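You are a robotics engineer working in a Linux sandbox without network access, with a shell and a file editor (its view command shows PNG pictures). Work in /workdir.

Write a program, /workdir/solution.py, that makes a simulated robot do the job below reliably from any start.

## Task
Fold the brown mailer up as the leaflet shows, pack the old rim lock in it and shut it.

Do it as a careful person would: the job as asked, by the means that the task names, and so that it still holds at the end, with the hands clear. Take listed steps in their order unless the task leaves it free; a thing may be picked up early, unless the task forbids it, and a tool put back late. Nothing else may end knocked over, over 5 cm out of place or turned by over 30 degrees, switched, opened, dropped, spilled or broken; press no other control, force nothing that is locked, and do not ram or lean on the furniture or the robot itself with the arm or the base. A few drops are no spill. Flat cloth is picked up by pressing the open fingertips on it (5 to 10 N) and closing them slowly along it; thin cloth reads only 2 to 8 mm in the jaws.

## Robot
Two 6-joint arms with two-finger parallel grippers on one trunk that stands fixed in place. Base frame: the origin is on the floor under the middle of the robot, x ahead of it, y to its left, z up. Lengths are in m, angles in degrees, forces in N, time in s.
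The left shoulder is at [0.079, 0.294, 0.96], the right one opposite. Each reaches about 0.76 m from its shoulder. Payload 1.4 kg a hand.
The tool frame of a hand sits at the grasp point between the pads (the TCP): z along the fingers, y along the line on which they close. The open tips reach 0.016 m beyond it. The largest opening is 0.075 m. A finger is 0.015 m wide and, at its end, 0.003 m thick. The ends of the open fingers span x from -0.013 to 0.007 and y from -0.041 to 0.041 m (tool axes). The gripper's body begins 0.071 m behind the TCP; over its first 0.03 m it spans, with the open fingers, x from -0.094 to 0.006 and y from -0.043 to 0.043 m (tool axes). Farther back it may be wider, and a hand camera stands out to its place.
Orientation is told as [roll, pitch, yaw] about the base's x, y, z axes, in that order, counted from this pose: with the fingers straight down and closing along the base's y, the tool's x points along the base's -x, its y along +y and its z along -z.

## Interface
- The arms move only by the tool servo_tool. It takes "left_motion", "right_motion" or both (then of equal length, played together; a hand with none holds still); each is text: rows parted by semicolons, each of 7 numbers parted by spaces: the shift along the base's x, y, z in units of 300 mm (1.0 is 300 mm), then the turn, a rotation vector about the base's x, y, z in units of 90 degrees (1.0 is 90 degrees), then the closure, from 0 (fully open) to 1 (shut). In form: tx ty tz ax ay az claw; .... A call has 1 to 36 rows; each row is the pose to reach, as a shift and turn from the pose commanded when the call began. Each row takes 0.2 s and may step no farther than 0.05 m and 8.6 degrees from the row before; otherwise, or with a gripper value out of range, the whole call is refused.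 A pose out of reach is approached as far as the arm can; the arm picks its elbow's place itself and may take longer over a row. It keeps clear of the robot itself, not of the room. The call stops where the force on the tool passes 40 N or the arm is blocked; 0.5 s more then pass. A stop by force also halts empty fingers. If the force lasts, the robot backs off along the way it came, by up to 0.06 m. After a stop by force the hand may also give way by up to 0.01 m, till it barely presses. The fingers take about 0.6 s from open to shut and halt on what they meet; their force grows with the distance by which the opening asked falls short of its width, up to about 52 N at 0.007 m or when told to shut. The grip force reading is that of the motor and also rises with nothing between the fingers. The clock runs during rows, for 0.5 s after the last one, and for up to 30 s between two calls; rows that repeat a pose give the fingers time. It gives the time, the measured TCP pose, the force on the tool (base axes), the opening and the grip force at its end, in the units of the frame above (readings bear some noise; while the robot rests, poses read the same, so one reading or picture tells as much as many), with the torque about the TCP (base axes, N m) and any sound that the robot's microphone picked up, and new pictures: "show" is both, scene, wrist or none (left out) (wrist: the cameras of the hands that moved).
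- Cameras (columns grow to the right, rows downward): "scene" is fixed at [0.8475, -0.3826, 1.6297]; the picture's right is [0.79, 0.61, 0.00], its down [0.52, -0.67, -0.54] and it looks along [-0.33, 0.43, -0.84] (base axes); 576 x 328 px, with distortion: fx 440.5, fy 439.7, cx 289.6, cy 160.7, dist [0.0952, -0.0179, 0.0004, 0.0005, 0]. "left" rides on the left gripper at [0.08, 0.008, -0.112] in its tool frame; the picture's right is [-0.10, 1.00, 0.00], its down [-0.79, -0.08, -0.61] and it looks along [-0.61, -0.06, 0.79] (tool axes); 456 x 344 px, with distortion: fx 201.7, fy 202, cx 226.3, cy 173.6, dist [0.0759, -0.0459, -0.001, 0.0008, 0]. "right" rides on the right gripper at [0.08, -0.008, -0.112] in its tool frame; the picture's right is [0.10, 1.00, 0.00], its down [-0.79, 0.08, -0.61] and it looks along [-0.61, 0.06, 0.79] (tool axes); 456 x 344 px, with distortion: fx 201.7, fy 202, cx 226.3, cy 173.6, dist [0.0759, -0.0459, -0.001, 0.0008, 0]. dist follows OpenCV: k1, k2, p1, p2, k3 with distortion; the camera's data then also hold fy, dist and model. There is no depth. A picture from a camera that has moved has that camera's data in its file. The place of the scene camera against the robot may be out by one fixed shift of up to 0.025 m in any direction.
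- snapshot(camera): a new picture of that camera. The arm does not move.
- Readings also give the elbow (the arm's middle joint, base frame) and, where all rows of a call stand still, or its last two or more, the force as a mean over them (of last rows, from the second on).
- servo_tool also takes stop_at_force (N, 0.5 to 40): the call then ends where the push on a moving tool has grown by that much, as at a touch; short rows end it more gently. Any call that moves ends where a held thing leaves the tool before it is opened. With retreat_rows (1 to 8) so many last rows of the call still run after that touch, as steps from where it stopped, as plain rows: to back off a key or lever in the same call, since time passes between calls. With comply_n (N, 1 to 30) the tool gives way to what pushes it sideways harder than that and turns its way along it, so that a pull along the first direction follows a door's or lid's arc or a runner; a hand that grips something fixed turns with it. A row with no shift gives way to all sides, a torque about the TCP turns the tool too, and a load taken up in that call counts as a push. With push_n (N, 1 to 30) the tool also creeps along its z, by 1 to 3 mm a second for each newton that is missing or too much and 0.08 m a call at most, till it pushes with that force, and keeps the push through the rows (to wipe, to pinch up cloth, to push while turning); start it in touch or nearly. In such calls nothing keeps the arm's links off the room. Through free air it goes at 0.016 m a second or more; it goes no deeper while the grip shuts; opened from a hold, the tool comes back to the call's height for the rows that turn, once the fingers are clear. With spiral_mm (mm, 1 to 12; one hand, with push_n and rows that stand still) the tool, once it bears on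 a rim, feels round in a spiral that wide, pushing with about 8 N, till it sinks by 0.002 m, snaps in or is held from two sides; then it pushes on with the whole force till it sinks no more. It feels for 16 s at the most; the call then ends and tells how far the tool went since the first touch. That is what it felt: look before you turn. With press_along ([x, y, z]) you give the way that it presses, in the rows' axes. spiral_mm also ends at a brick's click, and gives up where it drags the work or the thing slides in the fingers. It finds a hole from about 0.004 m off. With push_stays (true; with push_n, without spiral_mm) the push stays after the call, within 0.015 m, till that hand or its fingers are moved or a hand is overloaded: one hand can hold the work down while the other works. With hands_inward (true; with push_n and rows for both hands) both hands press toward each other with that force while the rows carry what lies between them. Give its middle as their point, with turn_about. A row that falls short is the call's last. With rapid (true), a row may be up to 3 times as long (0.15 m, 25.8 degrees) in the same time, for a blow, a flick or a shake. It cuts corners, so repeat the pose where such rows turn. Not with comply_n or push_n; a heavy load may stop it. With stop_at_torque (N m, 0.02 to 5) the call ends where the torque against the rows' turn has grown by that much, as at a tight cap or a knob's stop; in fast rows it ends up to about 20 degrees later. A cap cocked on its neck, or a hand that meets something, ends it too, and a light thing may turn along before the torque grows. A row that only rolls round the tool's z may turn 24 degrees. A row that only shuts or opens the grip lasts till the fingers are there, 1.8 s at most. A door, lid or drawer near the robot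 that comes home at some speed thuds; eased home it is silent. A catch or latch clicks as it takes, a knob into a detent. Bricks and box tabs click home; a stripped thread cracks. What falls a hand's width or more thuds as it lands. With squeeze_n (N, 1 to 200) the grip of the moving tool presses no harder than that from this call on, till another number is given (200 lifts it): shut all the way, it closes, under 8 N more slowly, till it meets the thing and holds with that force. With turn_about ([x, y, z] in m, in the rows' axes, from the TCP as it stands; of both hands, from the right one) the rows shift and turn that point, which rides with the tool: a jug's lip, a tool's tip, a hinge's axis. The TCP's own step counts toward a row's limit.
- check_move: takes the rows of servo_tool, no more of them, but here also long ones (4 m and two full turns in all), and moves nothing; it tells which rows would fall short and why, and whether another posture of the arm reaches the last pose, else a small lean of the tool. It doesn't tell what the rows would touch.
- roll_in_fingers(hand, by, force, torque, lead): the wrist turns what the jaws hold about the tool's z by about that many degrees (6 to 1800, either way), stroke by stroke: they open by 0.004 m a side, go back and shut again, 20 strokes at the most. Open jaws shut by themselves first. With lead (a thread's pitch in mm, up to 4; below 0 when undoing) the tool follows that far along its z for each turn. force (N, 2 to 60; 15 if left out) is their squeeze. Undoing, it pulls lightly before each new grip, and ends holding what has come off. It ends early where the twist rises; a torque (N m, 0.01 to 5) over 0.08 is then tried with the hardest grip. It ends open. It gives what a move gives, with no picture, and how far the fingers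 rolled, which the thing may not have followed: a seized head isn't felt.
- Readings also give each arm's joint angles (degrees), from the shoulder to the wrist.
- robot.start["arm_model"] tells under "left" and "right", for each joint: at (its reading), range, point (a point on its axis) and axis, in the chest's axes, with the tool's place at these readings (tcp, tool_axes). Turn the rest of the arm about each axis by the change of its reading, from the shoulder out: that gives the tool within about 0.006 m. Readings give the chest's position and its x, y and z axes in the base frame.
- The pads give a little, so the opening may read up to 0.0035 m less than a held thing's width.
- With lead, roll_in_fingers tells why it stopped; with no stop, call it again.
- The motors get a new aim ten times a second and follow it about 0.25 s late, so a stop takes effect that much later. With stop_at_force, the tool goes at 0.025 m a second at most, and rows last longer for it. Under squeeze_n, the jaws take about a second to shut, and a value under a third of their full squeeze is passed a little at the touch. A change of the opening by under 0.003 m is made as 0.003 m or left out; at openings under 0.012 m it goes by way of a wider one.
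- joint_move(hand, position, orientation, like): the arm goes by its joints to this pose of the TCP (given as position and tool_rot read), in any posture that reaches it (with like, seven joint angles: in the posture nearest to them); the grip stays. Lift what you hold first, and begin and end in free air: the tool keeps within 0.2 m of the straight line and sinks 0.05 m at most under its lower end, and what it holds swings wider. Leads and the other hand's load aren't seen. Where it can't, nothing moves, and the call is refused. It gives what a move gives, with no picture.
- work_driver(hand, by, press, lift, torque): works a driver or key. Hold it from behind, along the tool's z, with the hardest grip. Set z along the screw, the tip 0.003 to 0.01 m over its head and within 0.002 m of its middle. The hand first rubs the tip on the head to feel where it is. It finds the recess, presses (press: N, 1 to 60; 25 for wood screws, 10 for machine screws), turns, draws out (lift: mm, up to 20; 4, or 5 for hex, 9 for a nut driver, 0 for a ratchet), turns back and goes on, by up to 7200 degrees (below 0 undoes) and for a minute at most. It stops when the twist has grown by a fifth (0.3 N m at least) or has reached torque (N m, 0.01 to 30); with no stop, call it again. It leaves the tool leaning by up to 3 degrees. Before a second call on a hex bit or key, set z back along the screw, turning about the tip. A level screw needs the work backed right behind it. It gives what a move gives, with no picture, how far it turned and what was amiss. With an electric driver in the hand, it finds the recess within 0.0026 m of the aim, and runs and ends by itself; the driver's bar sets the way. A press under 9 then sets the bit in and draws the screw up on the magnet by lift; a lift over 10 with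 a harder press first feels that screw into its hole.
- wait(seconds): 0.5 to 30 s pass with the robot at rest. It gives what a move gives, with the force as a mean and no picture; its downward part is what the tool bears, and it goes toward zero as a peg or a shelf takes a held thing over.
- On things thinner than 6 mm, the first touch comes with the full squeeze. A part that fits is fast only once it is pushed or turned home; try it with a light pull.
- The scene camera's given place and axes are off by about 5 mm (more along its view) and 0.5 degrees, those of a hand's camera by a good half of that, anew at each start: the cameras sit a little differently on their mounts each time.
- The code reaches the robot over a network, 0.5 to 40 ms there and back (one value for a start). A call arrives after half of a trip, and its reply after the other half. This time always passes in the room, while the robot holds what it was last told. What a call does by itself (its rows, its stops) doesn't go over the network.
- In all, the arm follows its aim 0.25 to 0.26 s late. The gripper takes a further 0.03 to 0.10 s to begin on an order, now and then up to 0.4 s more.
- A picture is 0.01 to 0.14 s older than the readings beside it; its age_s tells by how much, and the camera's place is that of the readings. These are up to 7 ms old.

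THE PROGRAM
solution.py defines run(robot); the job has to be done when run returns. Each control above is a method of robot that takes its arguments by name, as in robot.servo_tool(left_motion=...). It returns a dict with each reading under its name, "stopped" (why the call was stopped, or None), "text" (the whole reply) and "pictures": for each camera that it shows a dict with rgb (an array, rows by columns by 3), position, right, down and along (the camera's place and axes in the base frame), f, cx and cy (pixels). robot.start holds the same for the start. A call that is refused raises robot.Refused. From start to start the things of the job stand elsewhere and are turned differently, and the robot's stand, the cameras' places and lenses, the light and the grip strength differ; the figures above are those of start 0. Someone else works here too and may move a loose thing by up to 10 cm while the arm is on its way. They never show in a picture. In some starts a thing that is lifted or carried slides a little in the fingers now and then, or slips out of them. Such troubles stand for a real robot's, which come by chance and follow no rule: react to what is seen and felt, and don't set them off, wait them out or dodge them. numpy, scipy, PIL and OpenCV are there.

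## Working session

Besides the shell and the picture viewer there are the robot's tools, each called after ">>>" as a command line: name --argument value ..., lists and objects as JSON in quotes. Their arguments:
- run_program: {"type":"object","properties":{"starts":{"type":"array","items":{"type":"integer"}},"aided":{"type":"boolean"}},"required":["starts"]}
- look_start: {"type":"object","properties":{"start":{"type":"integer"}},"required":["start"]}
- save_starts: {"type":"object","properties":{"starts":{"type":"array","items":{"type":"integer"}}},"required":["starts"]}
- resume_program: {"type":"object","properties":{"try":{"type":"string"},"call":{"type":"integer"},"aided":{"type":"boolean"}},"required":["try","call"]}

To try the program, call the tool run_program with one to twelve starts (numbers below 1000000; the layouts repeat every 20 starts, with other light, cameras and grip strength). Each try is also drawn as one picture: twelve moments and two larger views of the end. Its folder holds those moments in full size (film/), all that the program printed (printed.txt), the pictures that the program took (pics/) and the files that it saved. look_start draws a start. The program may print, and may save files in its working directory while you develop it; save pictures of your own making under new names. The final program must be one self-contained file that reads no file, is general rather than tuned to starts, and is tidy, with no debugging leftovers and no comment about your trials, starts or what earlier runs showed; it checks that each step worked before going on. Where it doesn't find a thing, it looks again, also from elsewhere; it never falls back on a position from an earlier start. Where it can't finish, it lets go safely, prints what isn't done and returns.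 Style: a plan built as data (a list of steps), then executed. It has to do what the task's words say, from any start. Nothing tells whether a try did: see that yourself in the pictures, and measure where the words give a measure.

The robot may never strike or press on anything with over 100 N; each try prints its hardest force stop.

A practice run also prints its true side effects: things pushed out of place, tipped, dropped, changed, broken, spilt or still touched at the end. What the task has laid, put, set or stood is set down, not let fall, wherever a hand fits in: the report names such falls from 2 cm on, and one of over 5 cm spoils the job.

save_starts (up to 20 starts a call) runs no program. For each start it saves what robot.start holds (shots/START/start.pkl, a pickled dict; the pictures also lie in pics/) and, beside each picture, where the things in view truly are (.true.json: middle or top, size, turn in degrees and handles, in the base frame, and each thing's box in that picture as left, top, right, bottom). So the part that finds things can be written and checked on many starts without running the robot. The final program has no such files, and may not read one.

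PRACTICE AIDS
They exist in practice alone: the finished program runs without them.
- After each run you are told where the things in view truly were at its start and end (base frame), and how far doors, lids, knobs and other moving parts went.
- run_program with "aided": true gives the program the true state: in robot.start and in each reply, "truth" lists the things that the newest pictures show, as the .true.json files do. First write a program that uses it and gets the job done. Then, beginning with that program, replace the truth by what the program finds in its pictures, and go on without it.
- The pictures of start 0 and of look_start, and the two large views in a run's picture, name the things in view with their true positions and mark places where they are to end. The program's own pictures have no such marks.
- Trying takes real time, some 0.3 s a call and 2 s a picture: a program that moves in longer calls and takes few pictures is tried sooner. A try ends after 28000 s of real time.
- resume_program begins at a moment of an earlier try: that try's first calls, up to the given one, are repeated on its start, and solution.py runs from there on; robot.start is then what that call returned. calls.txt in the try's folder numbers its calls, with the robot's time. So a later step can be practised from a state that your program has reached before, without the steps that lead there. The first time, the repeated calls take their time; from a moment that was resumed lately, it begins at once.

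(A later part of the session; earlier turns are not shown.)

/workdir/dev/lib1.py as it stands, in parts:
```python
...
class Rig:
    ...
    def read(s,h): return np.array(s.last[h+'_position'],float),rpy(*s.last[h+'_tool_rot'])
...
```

```bash
cd /workdir && cat src/plan.py src/moves.py
```

```text
AMPLE = 25.0
ENOUGH = 10.0
STEPS = (0.025, 0.025, 15.0)
NEIGHBOURS = [(1, 0, 0), (-1, 0, 0), (0, 1, 0), (0, -1, 0), (0, 0, 1), (0, 0, -1)]


def outline(*corners):
    """Points along a half outline in mm and along its mirror image, in metres."""
    half = np.concatenate([np.linspace(a, b, 2 + int(math.dist(a, b) / 40)) for a, b in zip(corners, corners[1:])])
    points = np.concatenate([half, half * [-1, 1]]) / 1000
    return np.column_stack([points, np.full(len(points), TABLE)])


BASE = outline((0, -49), (88, -49), (88, 49), (0, 49))
WHOLE = outline((0, -97), (110, -97), (193, -45), (193, 45), (131, 80), (116, 173), (73, 236), (0, 236))
WALLED = outline((0, -60), (131, -60), (193, -45), (193, 45), (131, 60), (0, 60))


class Option:
    """One way for a hand to do its part: waypoints in the mailer's frame, and how much less it is liked."""

    def __init__(self, ways, cost=0.0):
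        self.ways, self.cost = ways, cost
        picks = np.unique(np.linspace(0, len(ways) - 1, 9).round().astype(int))
        self.keys = [ways[k] for k in picks]

    def mirror(self, x=1, y=1):
        return Option([way.mirror(x, y) for way in self.ways], self.cost)


class Planner:
    """Finds where the mailer must lie, and which hand does what, for a step to be within reach."""

    def __init__(self, edge, blocks):
        self.edge, self.blocks = edge, blocks

    def inside(self, points):
        """How far points lie from the table's edge, in mm."""
        return 1000 * (points[..., :2] @ self.edge[:2] - self.edge[2])

    def free(self, poses, shape):
        points = placed(shape, poses)
        gaps = [block.distance(points).min(-1) for block in self.blocks] + [points[..., 0].min(-1) - 0.13]
        return 1000 * np.min(gaps, 0)

    def grid(self, pose):
        """Poses all over the reachable table, with `pose` among them, and its index."""
        lines = [at + step * np.arange(math.ceil((low - at) / step), math.ceil((high - at) / step))
                 for at, step, low, high in zip(pose, STEPS, np.minimum(pose, (0.24, -0.25, pose[2] - 180)),
                                                np.maximum(pose + 1e-6, (0.6, 0.46, pose[2] + 179)))]
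        return np.stack(np.meshgrid(*lines, indexing='ij'), -1), tuple(np.abs(a - b).argmin() for a, b in zip(lines, pose))

    def allowed(self, poses, shape):
        return np.minimum(self.inside(placed(BASE, poses)).min(-1) + 10, self.free(poses, shape)) - 15

    def trips(self, pose, shape, grasps):
        """The poses that the mailer can be slid to, what that costs, and a function that gives the legs of the trip."""
        grid, start = self.grid(pose)
        poses = grid.reshape(-1, 3)
        allowed = self.allowed(poses, shape)
        near = np.flatnonzero(allowed > min(0, allowed.reshape(grid.shape[:3])[start] - 1))
        toll = np.full((2 * len(grasps), len(poses)), np.inf, np.float32)
        margins = np.concatenate([self.margins(arm, grasps, poses[near]) for arm in SIDE])
        toll[:, near] = np.where(margins > 0, 0.5 + np.maximum(15 - margins, 0) / 5 + np.maximum(-allowed[near], 0), np.inf)
        toll = toll.reshape(-1, *grid.shape[:3])
        change = np.array([6 + grasp.cost for grasp in grasps] * 2, np.float32)[:, None, None, None]
        cost, loose = np.full_like(toll, np.inf), np.full(grid.shape[:3], np.inf, np.float32)
        loose[start] = 0
        for _ in range(80):
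            wide = np.pad(cost, ((0, 0), (1, 1), (1, 1), (0, 0)), constant_values=np.inf)
            before = np.minimum.reduce([wide[:, 2:, 1:-1], wide[:, :-2, 1:-1], wide[:, 1:-1, 2:], wide[:, 1:-1, :-2],
                                        np.roll(cost, 1, 3), np.roll(cost, -1, 3), loose + change])
            if np.array_equal(cost, before + toll):
                break
            cost = before + toll
            loose = np.minimum(loose, cost.min(0))

        def legs(goal):
            at, found = np.unravel_index(goal, loose.shape), []
            while at != start:
                k, route = cost[(slice(None), *at)].argmin(), [grid[at]]
                while True:
                    steps = [(at[0] + i, at[1] + j, (at[2] + n) % loose.shape[2]) for i, j, n in NEIGHBOURS
                             if 0 <= at[0] + i < loose.shape[0] and 0 <= at[1] + j < loose.shape[1]]
                    step = min(steps, key=lambda index: cost[k][index])
                    if loose[at] + change[k] <= cost[k][step]:
                        break
                    at = step
                    route.insert(0, grid[at])
                found.insert(0, (list(SIDE)[k // len(grasps)], grasps[k % len(grasps)], route))
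            return found

        return poses, np.where(allowed > 0, loose.ravel(), np.inf), legs

    def margins(self, arm, options, poses):
        near = np.hypot(poses[:, 0] - 0.06, poses[:, 1] - 0.3 * SIDE[arm]) < 0.8
        margins = np.full((len(options), len(poses)), -99.0)
        if near.any():
            margins[:, near] = [room(arm, option.keys, poses[near], self.blocks) for option in options]
        return margins

    def rank(self, work, hold, poses):
        """For each pose the best (score, margin, working arm, its option, the other arm's option)."""
        clear = np.array([[apart(stack(a.keys), stack(b.ways[-1:])).min() + 10 for b in hold] for a in work])
        cost = np.add.outer([a.cost for a in work], [b.cost for b in hold])
        best = np.full((len(poses), 5), -999.0)
        for side, arm in enumerate(SIDE):
            one, two = self.margins(arm, work, poses), self.margins(OTHER[arm], hold, poses)
            for i, j in itertools.product(range(len(work)), range(len(hold))):
                least = np.minimum(np.minimum(one[i], two[j]), min(clear[i, j], AMPLE))
                some = np.flatnonzero((least - cost[i, j] > best[:, 0]) & (least > -30))
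                if len(some):
                    ends = [(placed(tcp, poses[some]), spin(2, poses[some, 2])[:, None] @ axes)
                            for tcp, axes in (stack(work[i].keys[::2]), stack(hold[j].ways[-1:]))]
                    least = np.minimum(least[some], arms_apart(*ends[::SIDE[arm]]).min(-1) + 10)
                    rows = np.column_stack([least - cost[i, j], least, np.tile([side, i, j], (len(some), 1))])
                    better = rows[:, 0] > best[some, 0]
                    best[some[better]] = rows[better]
        return best

    def clearance(self, arm, q, other, card):
        """Room in mm round an arm with joint angles q, given the other hand's pose and points on the mailer."""
        tcp, axes = forward(arm, q)[:2]
        at = balls(SOLID, tcp, axes)
        gaps = [block.distance(at) for block in self.blocks]
        gaps += [np.where(self.inside(at) > -60, at[..., 2] - TABLE, 1), card.query(at, distance_upper_bound=0.2)[0]]
        return np.minimum.reduce([1000 * (np.min(gaps, 0) - SOLID[:, 3]).min(-1), margin(arm, tcp, axes) + 25,
                                  arms_apart(*((tcp, axes), other)[::SIDE[arm]]) + 10])

    def route(self, arm, start, end, other, card):
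        """Joint angles along a free way from one waypoint to another, and the least room on it."""
        a, b = (inverse(arm, way.tcp, way.axes)[0] for way in (start, end))
        card, random, t = cKDTree(card), np.random.default_rng(0), np.linspace(0, 1, 25)[:, None]
        shapes = np.stack([3 * t * (1 - t) ** 2, 3 * t * t * (1 - t)])
        allowance = np.maximum(35 - self.clearance(arm, np.array([a, b]), other, card), 0) * np.hstack([1 - t, t]) ** 6
        bends, best = np.zeros((1, 2, 1, 6)), (-np.inf,)
        for scatter in (30, 20, 12, 6, 0):
            paths = a + (b - a) * t + (bends * shapes).sum(1)
            least = np.minimum(self.clearance(arm, paths, other, card) + allowance.sum(1), 30).min(-1)
            score = least - np.abs(np.diff(paths, axis=1)).sum((1, 2)) / 40
            k = score.argmax()
            best = max(best, (score[k], least[k], paths[k], bends[k]), key=lambda entry: entry[0])
            if best[1] >= 30 and not best[3].any():
                break
            bends = best[3] + random.normal(0, scatter, (150, 2, 1, 6))
        return best[2], best[1]


FLIPS = (1, -1)
SET = 6.0


def lifted(way, by=70):
    return way.slack().by(0, 0, by)


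def lift_edge(u, hinge, radius, angles, axes, moment=190, depth=10):
    """The flat of the fingers carries the free edge of a panel up, as it turns about a crease along u."""
    ways = []
    for angle in angles:
        c, s = cs(angle)
        force = moment / radius
        ways.append(Way((u, hinge - radius * c + depth, radius * s - 5 - 1.3 * depth), axes, (0, force * s, force * c)))
    return ways


def push_round(u, hinge, stages, axes, moment=190, height=1.5):
    """The fingertips push a panel round a crease along u, at each angle and radius of the stages."""
    ways = []
    for angle, radius in stages:
        c, s = cs(angle)
        force = moment / radius
        ways.append(Way((u, hinge - radius * c - 4 * s, height + radius * s - 4 * c), axes, (0, force * s, force * c)))
    return ways


def eased(ways):
    """Back along these waypoints, just clear of the card as it springs after the fingers."""
    return [way.slack().by(*unit(way.push) * -8) for way in ways[::-1]]


def pin(way, force, cost):
    return Option([lifted(way, 90), lifted(way, 12), way, way.but(push=(0, 0, -force))], cost)


def press(u, v, force, toward, leans, sways=(10, 30, -15)):
    """Ways to pin the card to the table with the fingertips, their flat lying along the creases."""
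    return [pin(Way((u, v, 3), blade(toward, lean, flip, sway)), force, abs(sway - 10) / 20 + k)
            for k, lean in enumerate(leans) for flip in FLIPS for sway in sways]


def pinch(places, force=0):
    """Ways to take the front wall between the fingers and to hold it upright, pressing down with a force."""
    options = []
    for u, flip, sway in itertools.product(places, FLIPS, (10, 30, -10)):
        spread = 33 * np.tan(np.radians([-max(sway, 0), 45 - sway])) + (-7, 5)
        if np.abs(u + flip * spread).max() < 74:
            way = Way((u, FRONT, 15), blade(90, 0, flip, sway))
            wide = way.by(0, -5, 0).but(gap=68)
            options.append(Option([wide.by(0, 0, 75), wide, way, way.but(push=(0, 0, -force))], abs(sway - 15) / 10))
    return options


def from_below(u):
    """The ways in under the front wall, where it overhangs the table's edge."""
    for flip, sway in itertools.product(FLIPS, (10, 25, -10, -25, 35, -35, 45)):
        axes = blade(90, 45, flip, sway)
        yield [Way((u, -118, 60), axes), Way((u, -114, -18), axes), Way((u, -90, -20), axes)], axes, abs(sway - 10) / 20


def break_back_crease(u):
    options = []
    for ways, axes, cost in from_below(u):
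        up = lift_edge(u, BACK, 146.5, (10, 20, 31, 42), axes)
        options.append(Option(ways + up + eased(up[:3]) + [Way((u, -118, 15), axes), ways[0]], cost))
    return options


def raise_front_wall(u):
    options = []
    for ways, axes, cost in from_below(u):
        over = push_round(u, FRONT, ((60, 35), (80, 35), (100, 35), (115, 35)), axes)
        ways += lift_edge(u, FRONT, 47.5, (10, 25, 40), axes) + over[:-1] + [over[-1].but(stay=2)] + eased(over[:-1])
        options.append(Option(ways + [Way((u, -95, 35), axes), Way((u, -100, 70), axes)], cost))
    return options


def back_wall(u):
    options = []
    for lean, flip, sway in itertools.product((45, 30), FLIPS, (10, 30, -15)):
        axes = blade(90, lean, flip, sway)
        over = push_round(u, FRONT, ((80, 165), (95, 130), (108, 80), (120, 45), (135, 40), (155, 40)), axes)
        ways = [Way((u, -265, 110), axes), Way((u, -260, 15), axes)] + lift_edge(u, FRONT, 185, (14, 30, 47, 62), axes)
        ways += over[:-1] + [over[-1].but(push=(0, 7, -20), stay=2 * SET)] + eased(over[3:5])
        ways += [Way((u, -70, 60), axes), Way((u, -115, 110), axes), Way((u, -135, 210), axes)]
        options.append(Option(ways, (45 - lean) / 10 + abs(sway - 10) / 20).mirror(y=-1))
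    return options


def ear(side, end):
    """The shut fingers sweep an ear round its upright crease, far past square, so that it stays in."""
    shapes = [(180, 45, 1, 15), (160, 45, 1, 0), (200, 45, 1, 30), (180, 45, -1, 30), (135, 45, 1, -15)]
    if end == FRONT:
        shapes += [(180, 30, 1, 15), (160, 30, 1, 0), (135, 30, 1, -15), (200, 30, 1, 22)]
        start, angles = (112, -90, 16), (-45, 0, 35, 65, 95, 115, 132)
    else:
        shapes += [(200, 45, -1, 15)]
        start, angles = (100, -108, 16), (-72, -40, 0, 35, 65, 95, 115, 132)
    options = []
    for k, shape in enumerate(shapes):
        axes = blade(*shape)
        ways = [Way(start, axes).by(50, 0, 60), Way(start, axes)]
        for angle in angles:
            c, s = cs(angle)
            ways.append(Way((85 + 32 * c, FRONT + 32 * s, 16), axes, np.array([-s, c, 0]) * 1.5 * (angle > -10)))
        ways += [ways.pop().but(stay=SET), ways[-1].slack().by(25, -5, 45), ways[-1].slack().by(80, 0, 85)]
        options.append(Option(ways, k / 4).mirror(side, 1 if end == FRONT else -1))
    return options


def side_wall(side):
    """The fingers raise a side flap, roll its inner wall over, and squeeze the two walls together."""
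    options = []
    for lean, sway in itertools.product((45, 30), (30, 20, 40)):
        def axes(now):
            return blade(90, now, 1, sway)
        ways = [Way((-15, -235, 80), axes(lean)), Way((-15, -215, 7), axes(lean)), Way((-15, -163, 7), axes(lean))]
        ways += lift_edge(0, -END, 102, (35, 50, 65), axes(lean), 110, 18)
        ways += push_round(0, -END, ((80, 86), (92, 86)), axes(30), 110)
        for way, gap in zip(push_round(0, -END, ((120, 38), (150, 38), (180, 38)), axes(20), 110, 49.7), (0, 30, 52)):
            ways.append(way.but(gap=gap, finger=1))
        last = ways[-1]
        ways += [last.but(at=(0, -54, 36), axes=axes(10), push=(0, -2, -3)),
                 last.but(at=(0, -60, 20), axes=axes(0), push=(0, -2.5, -2))]
        ways.append(Way((0, -85, 24), axes(0)))
        options.append(Option([way.on((0, 0, 90)) for way in ways], (45 - lean) / 10 + abs(sway - 30) / 10).mirror(side))
    return options


def lock_grasp(flip, sway, floor=0.0, gap=OPEN):
    """Down onto the lock from above, the fingers closing across its width."""
    way = Way((0, 0, floor + 4), blade(90, 0, flip, sway), gap=gap)
    return Option([way.by(0, 0, 75), way.by(0, 0, 30), way], abs(sway - 15) / 10)


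def lid_pinch(places, force=6):
    """Ways to take the lid between the fingers from above and to hold it upright."""
    options = []
    for u, flip, sway in itertools.product(places, FLIPS, (10, 30, -10)):
        way = Way((u, BACK, 126), blade(90, 0, flip, sway))
        wide = way.by(0, 22, 0).but(gap=OPEN)
        options.append(Option([wide.by(0, 0, 85), wide, way, way.but(push=(0, 0, -force))], abs(sway - 15) / 10))
    return options


def wing(side):
    return [Option([way.by(-8 * side, 0, 90).but(push=2 * way.push) for way in option.ways], option.cost)
            for option in ear(side, BACK)]


def on_lid(lid, tuck, along, out):
    """The point `along` the tuck flap from its crease (below 0: along the lid) and `out` from its middle plane."""
    (c, s), (fc, fs) = cs(lid), cs(lid + tuck * (along > 0))
    return np.array([0, BACK - 95.5 * s - along * fs + out * fc, 49.5 + 95.5 * c + along * fc + out * fs])


def kink_tuck():
    """The fingers take the tuck flap and turn it forward, leaning the lid back."""
    options = []
    for flip, sway in itertools.product(FLIPS, (10, 25, -10, 40)):
        def at(lid, tuck, force=0):
            return Way(on_lid(lid, tuck, 10, 0), blade(90, lid + tuck, flip, sway), (0, 0, -force))
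        wide, last = at(0, 0).but(gap=OPEN), at(-10, 66).but(gap=30)
        options.append(Option([wide.by(0, 0, 55), wide, at(0, 0), at(-10, 8, 3), at(-25, 45, 5), at(-38, 85, 4.5),
                               at(-46, 116, 4.5).but(stay=3), at(-25, 90, 3), at(-8, 66), last, last.by(*last.axes[:, 2] * -50)],
                              abs(sway - 15) / 10))
    return options


def shut_lid():
    """One finger folds the tuck flap, the jaws hold it folded against the lid and lead it in behind the front wall."""
    options = []
    for flip, sway in itertools.product(FLIPS, (10, 25, -10, 40)):
        def at(lid, tuck, lean, force):
            point = on_lid(lid, tuck, 30, 1.5)
            push = force * unit([0, BACK, 49.5] - point) + unit(on_lid(lid + 1, tuck, 30, 1.5) - point) * min(max(lid, 0) / 12, 2.2)
            return Way(point, blade(90, lean, flip, sway), push, 33, -flip)

        def upper(lid, lean, gap, force):
            c, s = cs(lid)
            return Way(on_lid(lid, 0, -28, 1.5), blade(90, lean, flip, sway), (0, -force * c, -force * s), gap, flip)
        first = at(-9, 61, 5, 0).but(gap=50)
        top = Way((0, -28, 51), blade(90, 0, flip, sway))
        ways = [first.by(0, 0, 35), first.by(0, 5, 8), at(8, 68, 0, 0).but(gap=42), at(22, 84, 0, 2), at(22, 102, -3, 4),
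                *(at(lid, 117, lid - 30, 3.5 - lid / 50) for lid in (24, 32, 40, 50, 60, 70)),
                upper(72, 5, 46, 3), upper(82, 0, 55, 4), upper(90, 0, 55, 6), upper(90, 0, 55, 0).by(0, 0, 25), upper(90, 0, 55, 0).by(0, 0, 80)]
        options.append(Option(ways, abs(sway - 15) / 10))
    return options
```

```bash
cd /workdir && cat dev/dbg.py; cat mk.sh; cat mock.py
```

```text
DQ={'left':np.array([-0.15,-0.07,0.31,0.34,1.18,-2.29]),'right':np.array([0.45,-0.09,0.5,-0.48,1.61,-2.25])}
NAMES={'front':'front wall','back':'back wall','lid':'lid','tuck':'tuck flap'}
for sd in SIDE: NAMES.update({sd+' '+a:sd+' '+b for a,b in (('front ear','front ear'),('back ear','back ear'),('outer','outer wall'),('top','wall top'),('inner','inner wall'),('wing','lid wing'))})
class Dev(Arms):
    only=()
    A={'front':70,'back':80}
    def __init__(s,robot,state=None):
        Arms.__init__(s,robot); s.log=[]; s.n=0; s.T={}; s.offset=DQ; s.aim={h:s.where(h) for h in SIDE}; s.mock=type(robot).__name__=='Mock'
        if state:
            d=pickle.load(open(state,'rb')); d['aim']={h:Way(**a) for h,a in d['aim'].items()}; d.pop('mock'); d['H']=Way(**d['H']) if 'H' in d else None; s.__dict__.update(d)
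        s.note(s.last); s.see()
    def mark(s,name):
        d={k:v for k,v in s.__dict__.items() if k not in('robot','log','P','H','check')}; d['H']=getattr(s,'H',s.aim['left']).__dict__; d['aim']={h:a.__dict__ for h,a in s.aim.items()}
        pickle.dump(d,open(name+'.pkl','wb')); s.out('MARK',name,'call',s.n)
    def out(s,*a): print(*a,file=open('out.txt','a'))
    def note(s,r):
        for t in r.get('truth',[]): s.T[t['name'].replace('brown mailer ','')]=t
    def send(s,o,k):
        s.n+=1
        try: return Arms.send(s,o,k)
        finally:
            s.note(s.last)
            for l in s.last['text'].split('\n'):
                if 'sound' in l or 'click' in l or 'hear' in l or 'stopped' in l: s.out('  HEARD',l[:90])
    def check(s,rows):
        n=len(next(iter(rows.values()))); W={h:rows.get(h,[s.aim[h]]*n) for h in SIDE}
        cl=apart(*[(np.array([a.tcp for a in W[h]]),np.array([a.axes for a in W[h]])) for h in SIDE]).min()
        if cl<0: s.out('  CLOSE %.0f'%cl)
        for h in rows:
            m=[room(h,[a],(0,0,0))[0] for a in rows[h]]; a=rows[h][int(np.argmin(m))]
            if min(m)<-10: raise Trouble('REACH %s %.0f at %s q %s'%(h,min(m),a.at.round(),inverse(h,a.tcp,a.axes)[0].round()))
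    def snap(s,cam,tag=''):
        r=s.robot.snapshot(camera=cam); s.n+=1; s.note(r); s.log.append((tag,cam,r,s.last)); return r
    def dump(s): pickle.dump(s.log,open('log.pkl','wb'))
    def see(s): m=s.T['brown mailer']; s.B=np.array([*m['centre'][:2],m['yaw']]); return s.B
    def pretend(s,pose):
        if s.mock:
            for t in s.robot.cur['truth']+[s.T['brown mailer']]:
                if t['name']=='brown mailer': t.update(centre=[*pose[:2],.741],yaw=pose[2])
        s.see()
    def do(s,paths,**k): s.go({h:[a.on(s.B) for a in ([w] if isinstance(w,Way) else w)] for h,w in paths.items()},**k)
    def say(s,tag,*hs):
        A=spin(2,-s.B[2]); c=np.array([*s.B[:2]*1000,0]); m=s.T['brown mailer']; f=lambda x:'('+' '.join('%.0f'%(y+0.) for y in np.round(x)+0)+')'
        o='%s box%s %.0f/%s'%(tag,f(A@((np.array(m['centre'])-[0,0,.7415])*1000-c)),m['yaw']-s.B[2],m['tilt'])
        for h in hs:
            a=s.where(h); o+=' |%s%s e%s F%s w%.0f'%(h[0],f(A@(a.at-c)),f(A@(a.at-s.aim[h].at)),f(A@s.force(h)),s.width(h))
        now={t['name'].replace('brown mailer ',''):t for t in s.last.get('truth',[])}
        s.out(o,' '.join('%s=%.0f'%(''.join(w[0] for w in k.split()),t['now']) for k,t in sorted(now.items()) if abs(t.get('now',0))>=1 and (not s.only or any(w in k for w in s.only))))
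    def park(s,*hs): s.go({h:s.swing(h,s.aim[h],Way((300,360*SIDE[h],230),DOWN,gap=s.aim[h].gap)) for h in hs})
    def to(s,paths,**k):
        P={h:[a.on(s.B) for a in ([w] if isinstance(w,Way) else w)] for h,w in paths.items()}
        s.go({h:s.swing(h,s.aim[h],w[0])+w[1:] for h,w in P.items()},**k)
    def up(s,h,z=90): a=s.aim[h].slack(); s.go({h:[a,a.by(0,0,z)]})
    def best(s,h,make,*opts):
        m,k,o=max((min(room(h,make(*o),s.B)[0],30)-k*.2,k,o) for k,o in enumerate(itertools.product(*opts))); s.out('plan',h,round(m),o,np.round([room(h,[a],s.B)[0] for a in make(*o)]).astype(int) if m<10 else ''); return make(*o)
    def holder(s,h,spots,work,f=18,leans=(0,15,30,40),towards=range(0,360,30),cams=range(0,360,30),gap=0):
        ws=(np.array([a.tcp for a in work]),np.array([a.axes for a in work])); best=(-999,)
        for (u,v),tl,to,cam in itertools.product(spots,leans,towards,cams):
            if tl==0 and to: continue
            a=Way((u,v,3),hand(cam,tl,to),(0,0,-f),gap)
            if gap and abs(a.axes[2,1])>.01: continue
            low=(balls(HULL,a.tcp,a.axes)[2:,2]-HULL[2:,3]*[1,1,1,.6,1,1,1,1]).min()-TABLE
            m=min(apart((a.tcp,a.axes),ws).min(),low*2000,30)-tl*.2
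            if m>best[0]: best=max(best,(min(m,room(h,[a,a.slack(),a.slack().by(0,0,80)],s.B)[0]-tl*.2),u,v,cam,tl,to))
        s.out('holder',h,np.round(best)); a=Way((*best[1:3],3),hand(*best[3:]),gap=gap)
        s.to({h:[a.by(0,0,90),a.by(0,0,12)]}); s.do({h:[a,a.but(push=(0,0,-f))]},step=8)
    def drag(s,poses,pts,f=7):
        B=s.see(); poses=[B]+[np.array(p) for p in poses]; A={}
        for h in SIDE:
            c=[Way((*pts[h],3),hand(cam,tl,to),(0,0,-f)) for tl in(0,15,30) for to in range(0,360 if tl else 1,30) for cam in range(0,360,30)]
            m=[min(room(h,[a,a.slack().by(0,0,80)],poses).min(),25)-k*.005 for k,a in enumerate(c)]; A[h]=c[np.argmax(m)]; s.out('plan drag',h,round(max(m)))
        s.to({h:[a.slack().by(0,0,90),a.slack().by(0,0,12)] for h,a in A.items()}); s.do({h:[a.slack(),a] for h,a in A.items()},step=8)
        err={h:(s.where(h).at-s.aim[h].at)*[1,1,0] for h in SIDE}
        for p in poses[1:]:
            T={h:A[h].on(p).by(*err[h]) for h in SIDE}; F={h:unit(T[h].at-s.aim[h].at)*f*.4+[0,0,-f] for h in SIDE}
            s.go({h:[s.aim[h].but(push=F[h]),T[h].but(push=F[h])] for h in SIDE},step=12); s.B=p; s.say('drag',*SIDE)
        for k in range(2):
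            s.go({h:s.aim[h].but(push=s.aim[h].push+(T[h].at-s.where(h).at)*[.2,.2,0]) for h in SIDE}); s.say('drag',*SIDE)
        s.go({h:[s.where(h),s.where(h).by(0,0,20),s.where(h).by(0,0,90)] for h in SIDE},step=20); s.say('dragged'); s.pretend(p)
    def setup(s):
        l=s.T['old rim lock']; s.P=Planner(np.array([.7071,.7071,.172*.7071]),[Block((.630,.321,-42.5),.42,.193,.265),Block((*l['centre'][:2],l['yaw']),.105,.056,.02)])
    def pick(s,work,hold):
        r=s.P.rank(work,hold,s.B[None])[0]; h=list(SIDE)[int(r[2])] if r[0]>-999 else None
        s.out('plan',h,r.round(),s.B.round(3)); return (r[1],h,work[int(r[3])].ways,hold[int(r[4])].ways) if h else (-99,None,None,None)
    def station(s,work,hold,shape,angle,ahead=()):
        s.see(); r=s.pick(work,hold)
        if r[0]>=ENOUGH: return r[1:]
        poses,cost,legs=s.P.trips(s.B,shape,pinch((25,-25,45,-45))); k=np.flatnonzero(np.isfinite(cost))
        R=s.P.rank(work,hold,poses[k]); sc=2*R[:,0]-cost[k]; ok=R[:,1]>ENOUGH
        for w,hh in ahead:
            ok[ok]=s.P.rank(w,hh,poses[k][ok])[:,1]>ENOUGH+5; sc+=12*ok
            if not ok.any(): break
        for h,o,route in legs(k[np.argmax(sc)]): s.carry(h,o.ways,route)
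        s.see(); r=s.pick(work,hold)
        if r[0]<0: raise Trouble('REACH no station')
        return r[1:]
    def carry(s,h,L,route):
        s.see(); goal=route[-1]; s.out('plan carry',h,len(route),goal.round(3)); s.enter(h,L[0]); s.do({h:L[1]},step=20); s.do({h:L[2]},squeeze_n=40,dwell=4)
        a=L[2].by(0,0,4); s.go({h:[a.on(p) for p in route]+[L[2].on(goal)]},step=25); s.B=goal; s.say('carried',h); s.do({h:L[1]},dwell=2,squeeze_n=200); s.do({h:L[0]}); s.leave(h); s.pretend(goal)
    def angles(s): return {k:s.T[n]['now'] for k in PANELS for n in [NAMES.get(k)] if n in s.T} if not s.mock else s.A
    def travel(s,h,a):
        o=s.aim[OTHER[h]]; b=s.aim[h]; Q,m=s.P.route(h,b,a,(o.tcp,o.axes),placed(dots(s.angles()),s.B)[0])
        if m<15: s.out('plan route',h,round(m))
        tcp,axes=forward(h,Q)[:2]; W=[Way((p+R@TIP-[0,0,TABLE])*1000,R,gap=a.gap) for p,R in zip(tcp,axes)]
        s.go({h:W[2:-1:2]+[a]},step=45,swing=8)
    def enter(s,h,a,z=0): s.travel(h,a.on(s.B))
    def leave(s,h): s.travel(h,Way((280,400*SIDE[h],260),DOWN,gap=s.aim[h].gap))
    def stroke(s,h,L,tag,H=None,step=15,share=.6):
        o=OTHER[h]; H=H or s.H; A=spin(2,s.B[2])
        for part in ([[a] for a in L] if tag else [L]):
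            s.go({h:[a.on(s.B) for a in part],o:[H.but(push=H.push-A@a.push*[share,share,0]) for a in part]},step=step)
            if tag: s.say(tag,h)
    def wait(s,t): s.last=s.robot.wait(seconds=t); s.n+=1; s.note(s.last)
    def hold(s,o,H):
        s.enter(o,H[0]); s.do({o:H[1]},step=20)
        if H[1].gap: s.do({o:H[2]},squeeze_n=40,dwell=4); s.do({o:H[3]},step=8)
        else: s.do({o:H[2:]},step=8)
        s.H=s.aim[o]
    def unhold(s,o,H):
        s.do({o:H[2]})
        if H[1].gap: s.do({o:H[1]},dwell=2,squeeze_n=200)
        s.do({o:H[0]}); s.leave(o)
    def fw(s): return s.T['front wall']['now'] if not s.mock else 75
    def fold(s,name,work,hold,shape=None,verbose=False,here=False,lift=False,z=215,ahead=()):
        s.see(); h,L,H=s.pick(work,hold)[1:] if here else s.station(work,hold,shape,s.fw(),ahead); o=OTHER[h]
        s.hold(o,H)
        if lift: s.do({o:H[3].slack().about((0,BACK,0),(-22,0,0))}); s.say('lifted',o)
        s.enter(h,L[0],z); s.do({h:L[1:3] if lift else L[1]},step=20)
        if lift: s.do({o:[H[3].slack().about((0,BACK,0),(-5,0,0)),H[3]]},step=8); s.say('lowered',o,h)
        L=L[3:] if lift else L[2:]; k=max(i for i,a in enumerate(L) if a.stay>1)+1 if any(a.stay for a in L) else len(L)//2
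        share=0 if H[1].gap else .6
        s.stroke(h,L[:k],name if verbose else None,share=share); s.say(name+' held',h,o)
        if verbose: s.snap('scene',name); s.snap(h,name)
        s.stroke(h,L[k:],None,share=share); s.leave(h); s.unhold(o,H); s.say(name+' free'); s.snap('scene',name); s.mark(name)
    def side(s,name,side,ahead=(),verbose=True):
        work,hold=side_wall(side),pinch((-25*side,-44*side,-58*side),10)
        h,L,H=s.station(work,hold,WALLED,0,ahead); o=OTHER[h]; s.hold(o,H)
        s.do({o:H[3].slack().about((-END*side,0,0),(0,-13*side,0))}); s.enter(h,L[0]); s.do({h:L[1:3]},step=20); s.say('in',h,o)
        s.do({o:[H[3].slack().about((-END*side,0,0),(0,-2*side,0)),H[3]]},step=8); s.say('low',h)
        s.stroke(h,L[3:-1],None,share=0); s.say('over',h); s.mark(name+'over'); s.latch(h,L[-1])
        s.leave(h); s.unhold(o,H); s.say(name+' free'); s.snap('scene',name); s.mark(name)
    def latch(s,h,b):
        b=b.by(0,0,4); s.do({h:b},dwell=5,squeeze_n=200); s.say('shut',h); at=s.where(h).at
        s.do({h:b.but(push=(0,0,-8))},dwell=3,squeeze_n=6); s.say('light',h); d=b.by(0,0,-18).but(push=(0,0,-10))
        s.do({h:d},step=3,dwell=3); s.say('slid',h)
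        s.do({h:[d.but(gap=14),b.but(gap=30)]},dwell=3); s.say('wide',h)
        t=b.on(s.B); t=t.but(at=(*(at[:2]-3*unit(at[:2]-1000*s.B[:2])),51)); s.go({h:[t.but(gap=30).by(0,0,18),t.by(0,0,15)]},dwell=3,squeeze_n=200); s.go({h:[t,t.but(push=(0,0,-10))]},step=5,dwell=3); s.say('top',h)
        s.go({h:[t,t.by(0,0,50)]})
    def solo(s,options):
        s.see(); m,h,o=max(((min(room(h,o.ways,s.B,s.P.blocks)[0],25)-o.cost,h,o) for h in SIDE for o in options),key=lambda x:x[0]); s.out('plan',h,round(m),options.index(o),np.round([room(h,[a],s.B)[0] for a in o.ways]).astype(int)); return h,o.ways
    def each(s,h,L,tag,snaps=(),**k):
        for i,a in enumerate(L):
            s.do({h:a},step=12,dwell=3*(abs(a.gap-s.aim[h].gap)>9),**k); s.say('%s%d'%(tag,i),h)
            if i in snaps: s.snap('scene','%s%d'%(tag,i)); s.snap(h,'%s%d'%(tag,i))
    def note_track(s,h,x): s.say('  x%s'%(spin(2,-s.B[2])@x).round(1),h)
#!/bin/bash
cd /workdir; cat dev/core.py dev/rig.py dev/card.py dev/plan.py dev/moves.py dev/dbg.py dev/$1.py > solution.py
import sys,os,pickle,json,numpy as np,importlib.util
from scipy.spatial.transform import Rotation as Rot
from util import truth,start
R0=np.diag([-1.,1.,-1.])
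class Mock:
    class Refused(Exception): pass
    def __init__(s,i,st=None):
        s.start=st or start(i); s.start.setdefault('truth',list(truth(i).values())); s.cur=dict(s.start)
    def servo_tool(s,**k):
        r=dict(s.cur); r['stopped']=None; r['text']=''
        for h in('left','right'):
            if h+'_motion' in k:
                A=np.array([[float(x) for x in row.split()] for row in k[h+'_motion'].split(';')]); assert len(A)<=36
                D=np.vstack([np.zeros(7),A]); assert np.linalg.norm(np.diff(D[:,:3],axis=0),axis=1).max()*.3<=.05
                Q=Rot.from_rotvec(D[:,3:6]*np.pi/2); assert np.degrees((Q[1:]*Q[:-1].inv()).magnitude()).max()<=8.6
                r[h+'_position']=np.array(r[h+'_position'])+A[-1,:3]*.3; r[h+'_tool_rot']=(Q[-1]*Rot.from_euler('xyz',r[h+'_tool_rot'],degrees=True)).as_euler('xyz',degrees=True); r[h+'_width']=max(.075*(1-A[-1,6]),.0); n=len(A)
        r['time']+=n*.2+.5; s.cur=r; return r
    def snapshot(s,camera): return s.cur
    def wait(s,seconds): return s.cur
os.makedirs('/tmp/mock',exist_ok=True)
sp=importlib.util.spec_from_file_location('sol','/workdir/solution.py'); m=importlib.util.module_from_spec(sp); sp.loader.exec_module(m)
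rob=Mock(int(sys.argv[1]))
if len(sys.argv)>2: rob=Mock(int(sys.argv[1]),pickle.load(open(sys.argv[2],'rb'))['last'])
os.chdir('/tmp/mock'); open('out.txt','w'); m.run(rob)
print(''.join(l for l in open('out.txt') if any(w in l for w in('REACH','CLOSE','holder','plan'))) or 'dry run ok', 't=%.0f'%rob.cur['time'])
```

```bash
cd /workdir && cat dev/e17.py dev/e18.py dev/e19.py dev/e20.py dev/e21.py dev/e24.py dev/e25.py dev/e26.py; cat util.py show.py film.py; python -c "
import json;print(open('shots/3/pics/'+__import__('os').listdir('shots/3/pics')[0]).read()[:10])" 2>/dev/null; ls shots/3 shots/3/pics
```

```text
def run(robot):
    g=Dev(robot,'/workdir/runs/042_start3/e3.pkl'); g.setup(); g.only=('wall',)
    S=lambda side:(side_wall(side),pinch((-35*side,-55*side),10))
    try:
        m,h,L,H=g.pick(*S(-1)); o=OTHER[h]; g.hold(o,H); g.do({o:H[3].slack().about((0,BACK,0),(-22,0,0))})
        g.enter(h,L[0]); g.do({h:L[1:3]},step=20); g.do({o:[H[3].slack().about((0,BACK,0),(-5,0,0)),H[3]]},step=8)
        g.stroke(h,L[3:-3],None,share=0); g.say('over',h); g.mark('over'); a=L[-3].but(stay=0).by(3,0,3)
        g.do({h:a.but(push=(0,0,-3))},dwell=8); g.say('shut',h)
        for f in (10,18,26,33): g.do({h:a.but(push=(0,0,-f))},dwell=15); g.say('down%d'%f,h)
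        g.snap(h); g.do({h:a.but(gap=30)},dwell=3,squeeze_n=200); g.say('open',h)
    except Trouble as e: g.out(e,g.last['text'][:300]); g.say('stop',h)
    finally: g.dump()
def run(robot):
    g=Dev(robot,'/workdir/runs/044_start3/e.pkl'); g.setup(); g.A={'front':70,'back':14}
    S=lambda side:(side_wall(side),pinch((-35*side,-55*side),10))
    try:
        g.only=('wall',)
        h,L,H=g.station(*S(1),WHOLE,0); o=OTHER[h]; g.hold(o,H); g.say('hold',o); g.do({o:H[3].slack().about((0,BACK,0),(-10,0,0)).about((-88,0,0),(0,-12,0))}); g.say('lift',o)
        g.enter(h,L[0]); g.do({h:L[1:3]},step=20); g.say('in',h); g.do({o:[H[3].slack().about((0,BACK,0),(-5,0,0)),H[3]]},step=8); g.say('low',h,o)
        g.stroke(h,L[3:-6],None,share=0); g.say('up',h); g.mark('up'); g.stroke(h,L[-6:-3],'over',share=0); g.mark('over'); a=L[-4]; b=L[-3].but(stay=0)
        for t in (.4,.7,.85,1): g.do({h:a.toward(b,t)},dwell=3); g.say('shut%.1f'%t,h)
        g.snap(h); g.do({h:b.but(gap=30)},dwell=3,squeeze_n=200); g.say('open',h)
    except Trouble as e: g.out(e,g.last['text'][:100])
    finally: g.dump()
def run(robot):
    g=Dev(robot,'/workdir/runs/045_start3/over.pkl'); g.setup(); g.only=('right',); h='right'; o='left'; g.check=lambda r:0
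    b=side_wall(1)[0].ways[-3].slack().by(0,0,0)
    try:
        g.do({h:b.but(gap=32).by(-12,0,12)}); b=b.by(0,0,12)
        g.do({h:b},dwell=8,squeeze_n=25); g.say('sq25',h); d=b.but(push=(0,0,-20))
        g.do({h:d},dwell=5); g.say('down',h)
        for n in (18,13,9,6): g.do({h:d},dwell=8,squeeze_n=n); g.say('sq%d g%.0f'%(n,g.last[h+'_grip_force']),h)
        g.do({h:b.but(gap=30)},dwell=5,squeeze_n=200); g.say('open',h)
        g.mark('latched')
        t=b.but(at=(85,0,51)); g.do({h:[b.but(gap=30).by(0,0,45),t.by(0,0,15)]},dwell=5); g.do({h:t},step=5); g.say('top',h)
        for f in (4,8,13,18): g.do({h:t.but(push=(0,0,-f))},dwell=8); g.say('press%d'%f,h)
        g.snap(h); g.do({h:t.by(0,0,25)},dwell=5); g.say('off',h)
    except Trouble as e: g.out(e,g.last['text'][:100])
    finally: g.dump()
def run(robot):
    g=Dev(robot,'/workdir/runs/038_start3/f1.pkl'); g.setup(); g.only=('back','lid')
    try:
        h,L,H=g.station(back_wall(30),press(30,-18,18,90,(35,)),WHOLE,0); o=OTHER[h]
        g.hold(o,H); g.enter(h,L[0]); g.do({h:L[1]},step=20); k=max(i for i,a in enumerate(L) if a.stay>1)
        g.stroke(h,L[2:k],None); g.mark('near'); a=L[k]
        for f in (14,14,19,23):
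            g.stroke(h,[a.but(push=(0,-.4*f,-f),stay=5)],'p%d'%f); g.wait(10); g.say('  +10s',h)
            g.stroke(h,L[k+1:k+4],None); g.say('  free'); g.stroke(h,L[k-3:k],None)
    except Trouble as e: g.out(e,g.last['text'][:100])
    finally: g.dump()
def run(robot):
    g=Dev(robot,'/workdir/runs/051_start3/b.pkl'); g.setup()
    E=lambda side,end:(ear(side,end),pinch((-25*side,-44*side,-58*side),6))
    S=lambda side:(side_wall(side),pinch((-25*side,-44*side,-58*side),10))
    try:
        Q=((1,BACK),(-1,BACK),(1,FRONT),(-1,FRONT))
        for k,q in enumerate(Q): g.fold('e%d'%k,*E(*q),WALLED,ahead=[E(*x) for x in Q[k+1:]]+[S(-1),S(1)])
        g.only=('wall',)
        g.side('s1',-1,ahead=[S(1)])
        g.side('s2',1)
    except Trouble as e: g.out(e,g.last['text'][:100])
    finally: g.dump()
def run(robot):
    g=Dev(robot,'/workdir/runs/054_start3/s2.pkl'); g.setup(); g.only=('lid','tuck'); g.A={'front':90,'back':90,'lid':-20,**{a+' '+b:90 for a in SIDE for b in('front ear','back ear','outer','top','inner')}}
    try:
        l=g.T['old rim lock']; LP=np.array([*l['centre'][:2],l['yaw']]); P=Planner(g.P.edge,g.P.blocks[:1])
        poses,cost,legs=g.P.trips(g.B,WALLED*[.55,1,1],pinch((25,-25,45,-45))); k=np.flatnonzero(np.isfinite(cost)); best=(-999,)
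        card=placed(dots(g.angles()),poses[k]); W=[wing(s) for s in(1,-1)]
        bonus=sum(12*(g.P.rank(wing(s),lid_pinch((-25*s,-45*s)),poses[k])[:,1]>15) for s in(1,-1))
        for h,sway,f1,f2 in itertools.product(SIDE,(15,5,25,35,45),FLIPS,FLIPS):
            G=lock_grasp(f1,sway); m=room(h,G.ways,LP,P.blocks)[0]
            if m<0: continue
            at=np.concatenate([balls(SOLID,w.on(LP).tcp,w.on(LP).axes) for w in G.ways[::2]]); rad=np.tile(np.maximum(SOLID[:,3],.045),2)
            c=1000*(np.linalg.norm(card[:,:,None]-at,axis=-1)-rad).min((1,2))
            Q=lock_grasp(f2,sway,3,64); mm=np.minimum(np.minimum(room(h,Q.ways,poses[k],P.blocks),m),np.minimum(c,AMPLE)); sc=2*(mm-G.cost)-cost[k]+bonus; j=sc.argmax()
            if sc[j]>best[0]: best=(sc[j],mm[j],h,sway,f1,f2,k[j])
        g.out('plan lock',best,poses[best[-1]]); _,_,h,sway,f1,f2,j=best
        for hh,o,route in legs(j): g.carry(hh,o.ways,route)
        g.see(); g.P=P; G=[w.on(LP) for w in lock_grasp(f1,sway).ways]; Q=lock_grasp(f2,sway,3,0).ways
        g.travel(h,G[0].by(0,0,30)); g.snap(h,'over lock'); g.mark('ol'); g.go({h:G}); g.say('down',h); g.go({h:G[-1].but(gap=0)},dwell=4,squeeze_n=200); g.say('shut',h)
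        g.go({h:G[0].but(gap=0)},dwell=3); g.say('up',h); g.out(g.T['old rim lock']); g.snap(h,'up')
        g.enter(h,Q[0]); g.say('over',h); g.snap(h,'over'); g.snap('scene','over'); g.do({h:Q[1:]},step=12); g.say('placed',h); g.out(g.T['old rim lock'])
        g.do({h:Q[-1].but(gap=63)},dwell=3); g.do({h:Q[0].but(gap=63)},step=20); g.snap(h,'out'); g.leave(h); g.snap('scene','in'); g.say('in'); g.out(g.T['old rim lock']); g.mark('lock')
    except Trouble as e: g.out(e,g.last['text'][:100])
    finally: g.dump()
def run(robot):
    g=Dev(robot,'/workdir/runs/055_start3/lock.pkl'); g.setup(); g.P.blocks=g.P.blocks[:1]; g.only=('lid','tuck','back wall')
    W=lambda s:(wing(s),lid_pinch((-25*s,-45*s)))
    try:
        g.fold('w0',*W(1),WALLED*[.55,1,1],verbose=True,ahead=[W(-1)])
        g.fold('w1',*W(-1),WALLED*[.55,1,1])
    except Trouble as e: g.out(e,g.last['text'][:100])
    finally: g.dump()
def run(robot):
    g=Dev(robot,'/workdir/runs/058_start3/kink.pkl'); g.setup(); g.P.blocks=g.P.blocks[:1]; g.only=('lid','tuck')
    try:
        h,L=g.solo(shut_lid())
        g.enter(h,L[0]); g.each(h,L[1:5],'s'); ok=g.track(h,[a.on(g.B) for a in L[5:11]],step=12); g.snap(h,'in'); g.snap('scene','in'); g.mark('in')
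        if ok or g.mock: g.each(h,L[11:],'t',(0,2)); g.wait(5); g.say('end'); g.snap('scene','end'); g.snap(h,'end'); g.mark('end')
    except Trouble as e: g.out(e,g.last['text'][:100])
    finally: g.dump()
import numpy as np, cv2, pickle, json
def project(cam,P):
    P=np.asarray(P,float); d=P-np.asarray(cam['position'])
    x=d@np.asarray(cam['right']); y=d@np.asarray(cam['down']); z=d@np.asarray(cam['along'])
    zz=np.where(z>1e-4,z,np.nan); x=x/zz;y=y/zz
    k1,k2,p1,p2,k3=cam['dist']; r2=x*x+y*y; r2c=np.minimum(r2,2.2)
    g=1+k1*r2c+k2*r2c**2+k3*r2c**3
    xd=x*g+2*p1*x*y+p2*(r2+2*x*x); yd=y*g+p1*(r2+2*y*y)+2*p2*x*y
    return np.stack([cam['f']*xd+cam['cx'],cam['fy']*yd+cam['cy']],-1)
def top(cam,x0,x1,y0,y1,res,z=0.741):
    xs=np.arange(x1,x0,-res); ys=np.arange(y1,y0,-res)
    X,Y=np.meshgrid(xs,ys,indexing='ij'); uv=project(cam,np.stack([X,Y,np.full_like(X,z)],-1))
    uv=np.nan_to_num(uv,nan=-10).astype(np.float32)
    return cv2.remap(cam['rgb'],uv[...,0],uv[...,1],cv2.INTER_LINEAR)
def truth(i):
    T={}
    for c in ['scene','left','right']:
        for t in json.load(open(f'/workdir/shots/{i}/pics/000_{c}.true.json'))['things']: T[t['name']]=t
    return T
def start(i): return pickle.load(open(f'/workdir/shots/{i}/start.pkl','rb'))
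def save(p,im): cv2.imwrite(p,np.ascontiguousarray(im[...,::-1]) if im.ndim==3 else im)
def grid(ims,n):
    h=max(i.shape[0] for i in ims); w=max(i.shape[1] for i in ims)
    M=np.zeros((h*((len(ims)+n-1)//n),w*n,3),np.uint8)
    for k,i in enumerate(ims):
        if i.ndim==2: i=np.dstack([i]*3)
        M[k//n*h:k//n*h+i.shape[0],k%n*w:k%n*w+i.shape[1]]=i
    return M
def boxtop(cam,c,yaw,u0=-0.22,u1=0.22,v0=-0.13,v1=0.26,res=0.0005,z=0.743):
    a=np.radians(yaw); U,V=np.meshgrid(np.arange(u0,u1,res),np.arange(v1,v0,-res))
    P=np.stack([c[0]+U*np.cos(a)-V*np.sin(a),c[1]+U*np.sin(a)+V*np.cos(a),np.full_like(U,z)],-1)
    uv=np.nan_to_num(project(cam,P),nan=-10).astype(np.float32)
    return cv2.remap(cam['rgb'],uv[...,0],uv[...,1],cv2.INTER_CUBIC)
import sys,glob
from util import *
d=sorted(glob.glob('runs/*'))[-1] if len(sys.argv)<2 or sys.argv[1]=='-' else glob.glob('runs/%s*'%sys.argv[1])[0]
print(d); print(open(d+'/out.txt').read())
L=[x for x in pickle.load(open(d+'/log.pkl','rb')) if x[0]!='move']
ims=[]
for t,c,r,l in L:
    im=r['pictures'][c]['rgb']; im=np.clip((im/255.)**0.8*255,0,255).astype(np.uint8)
    if c=='scene': im=im[:,60:516].copy()
    cv2.putText(im,'%s %.0f'%(t,l['time']),(3,14),0,0.5,(0,255,255),1); ims.append(im)
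if ims: save('v/a.png',grid(ims[-16:],4 if len(ims)>6 else 3))
import sys,glob,cv2
from util import *
d=sorted(glob.glob('runs/*'))[-1] if sys.argv[1]=='-' else glob.glob('runs/%s*'%sys.argv[1])[0]
F=sorted(glob.glob(d+'/film/*'))[int(sys.argv[2]):int(sys.argv[3])]; ims=[]
for f in F:
    im=np.clip((cv2.imread(f)[30:330,100:450,::-1]/255.)**.75*255,0,255).astype(np.uint8).copy(); cv2.putText(im,f.split('_')[-1][:-4],(3,14),0,.5,(0,255,255)); ims.append(im)
save('v/a.png',grid(ims,4))
shots/3:
pics
start.pkl

shots/3/pics:
000_left.json
000_left.png
000_left.true.json
000_right.json
000_right.png
000_right.true.json
000_scene.json
000_scene.png
000_scene.true.json
```

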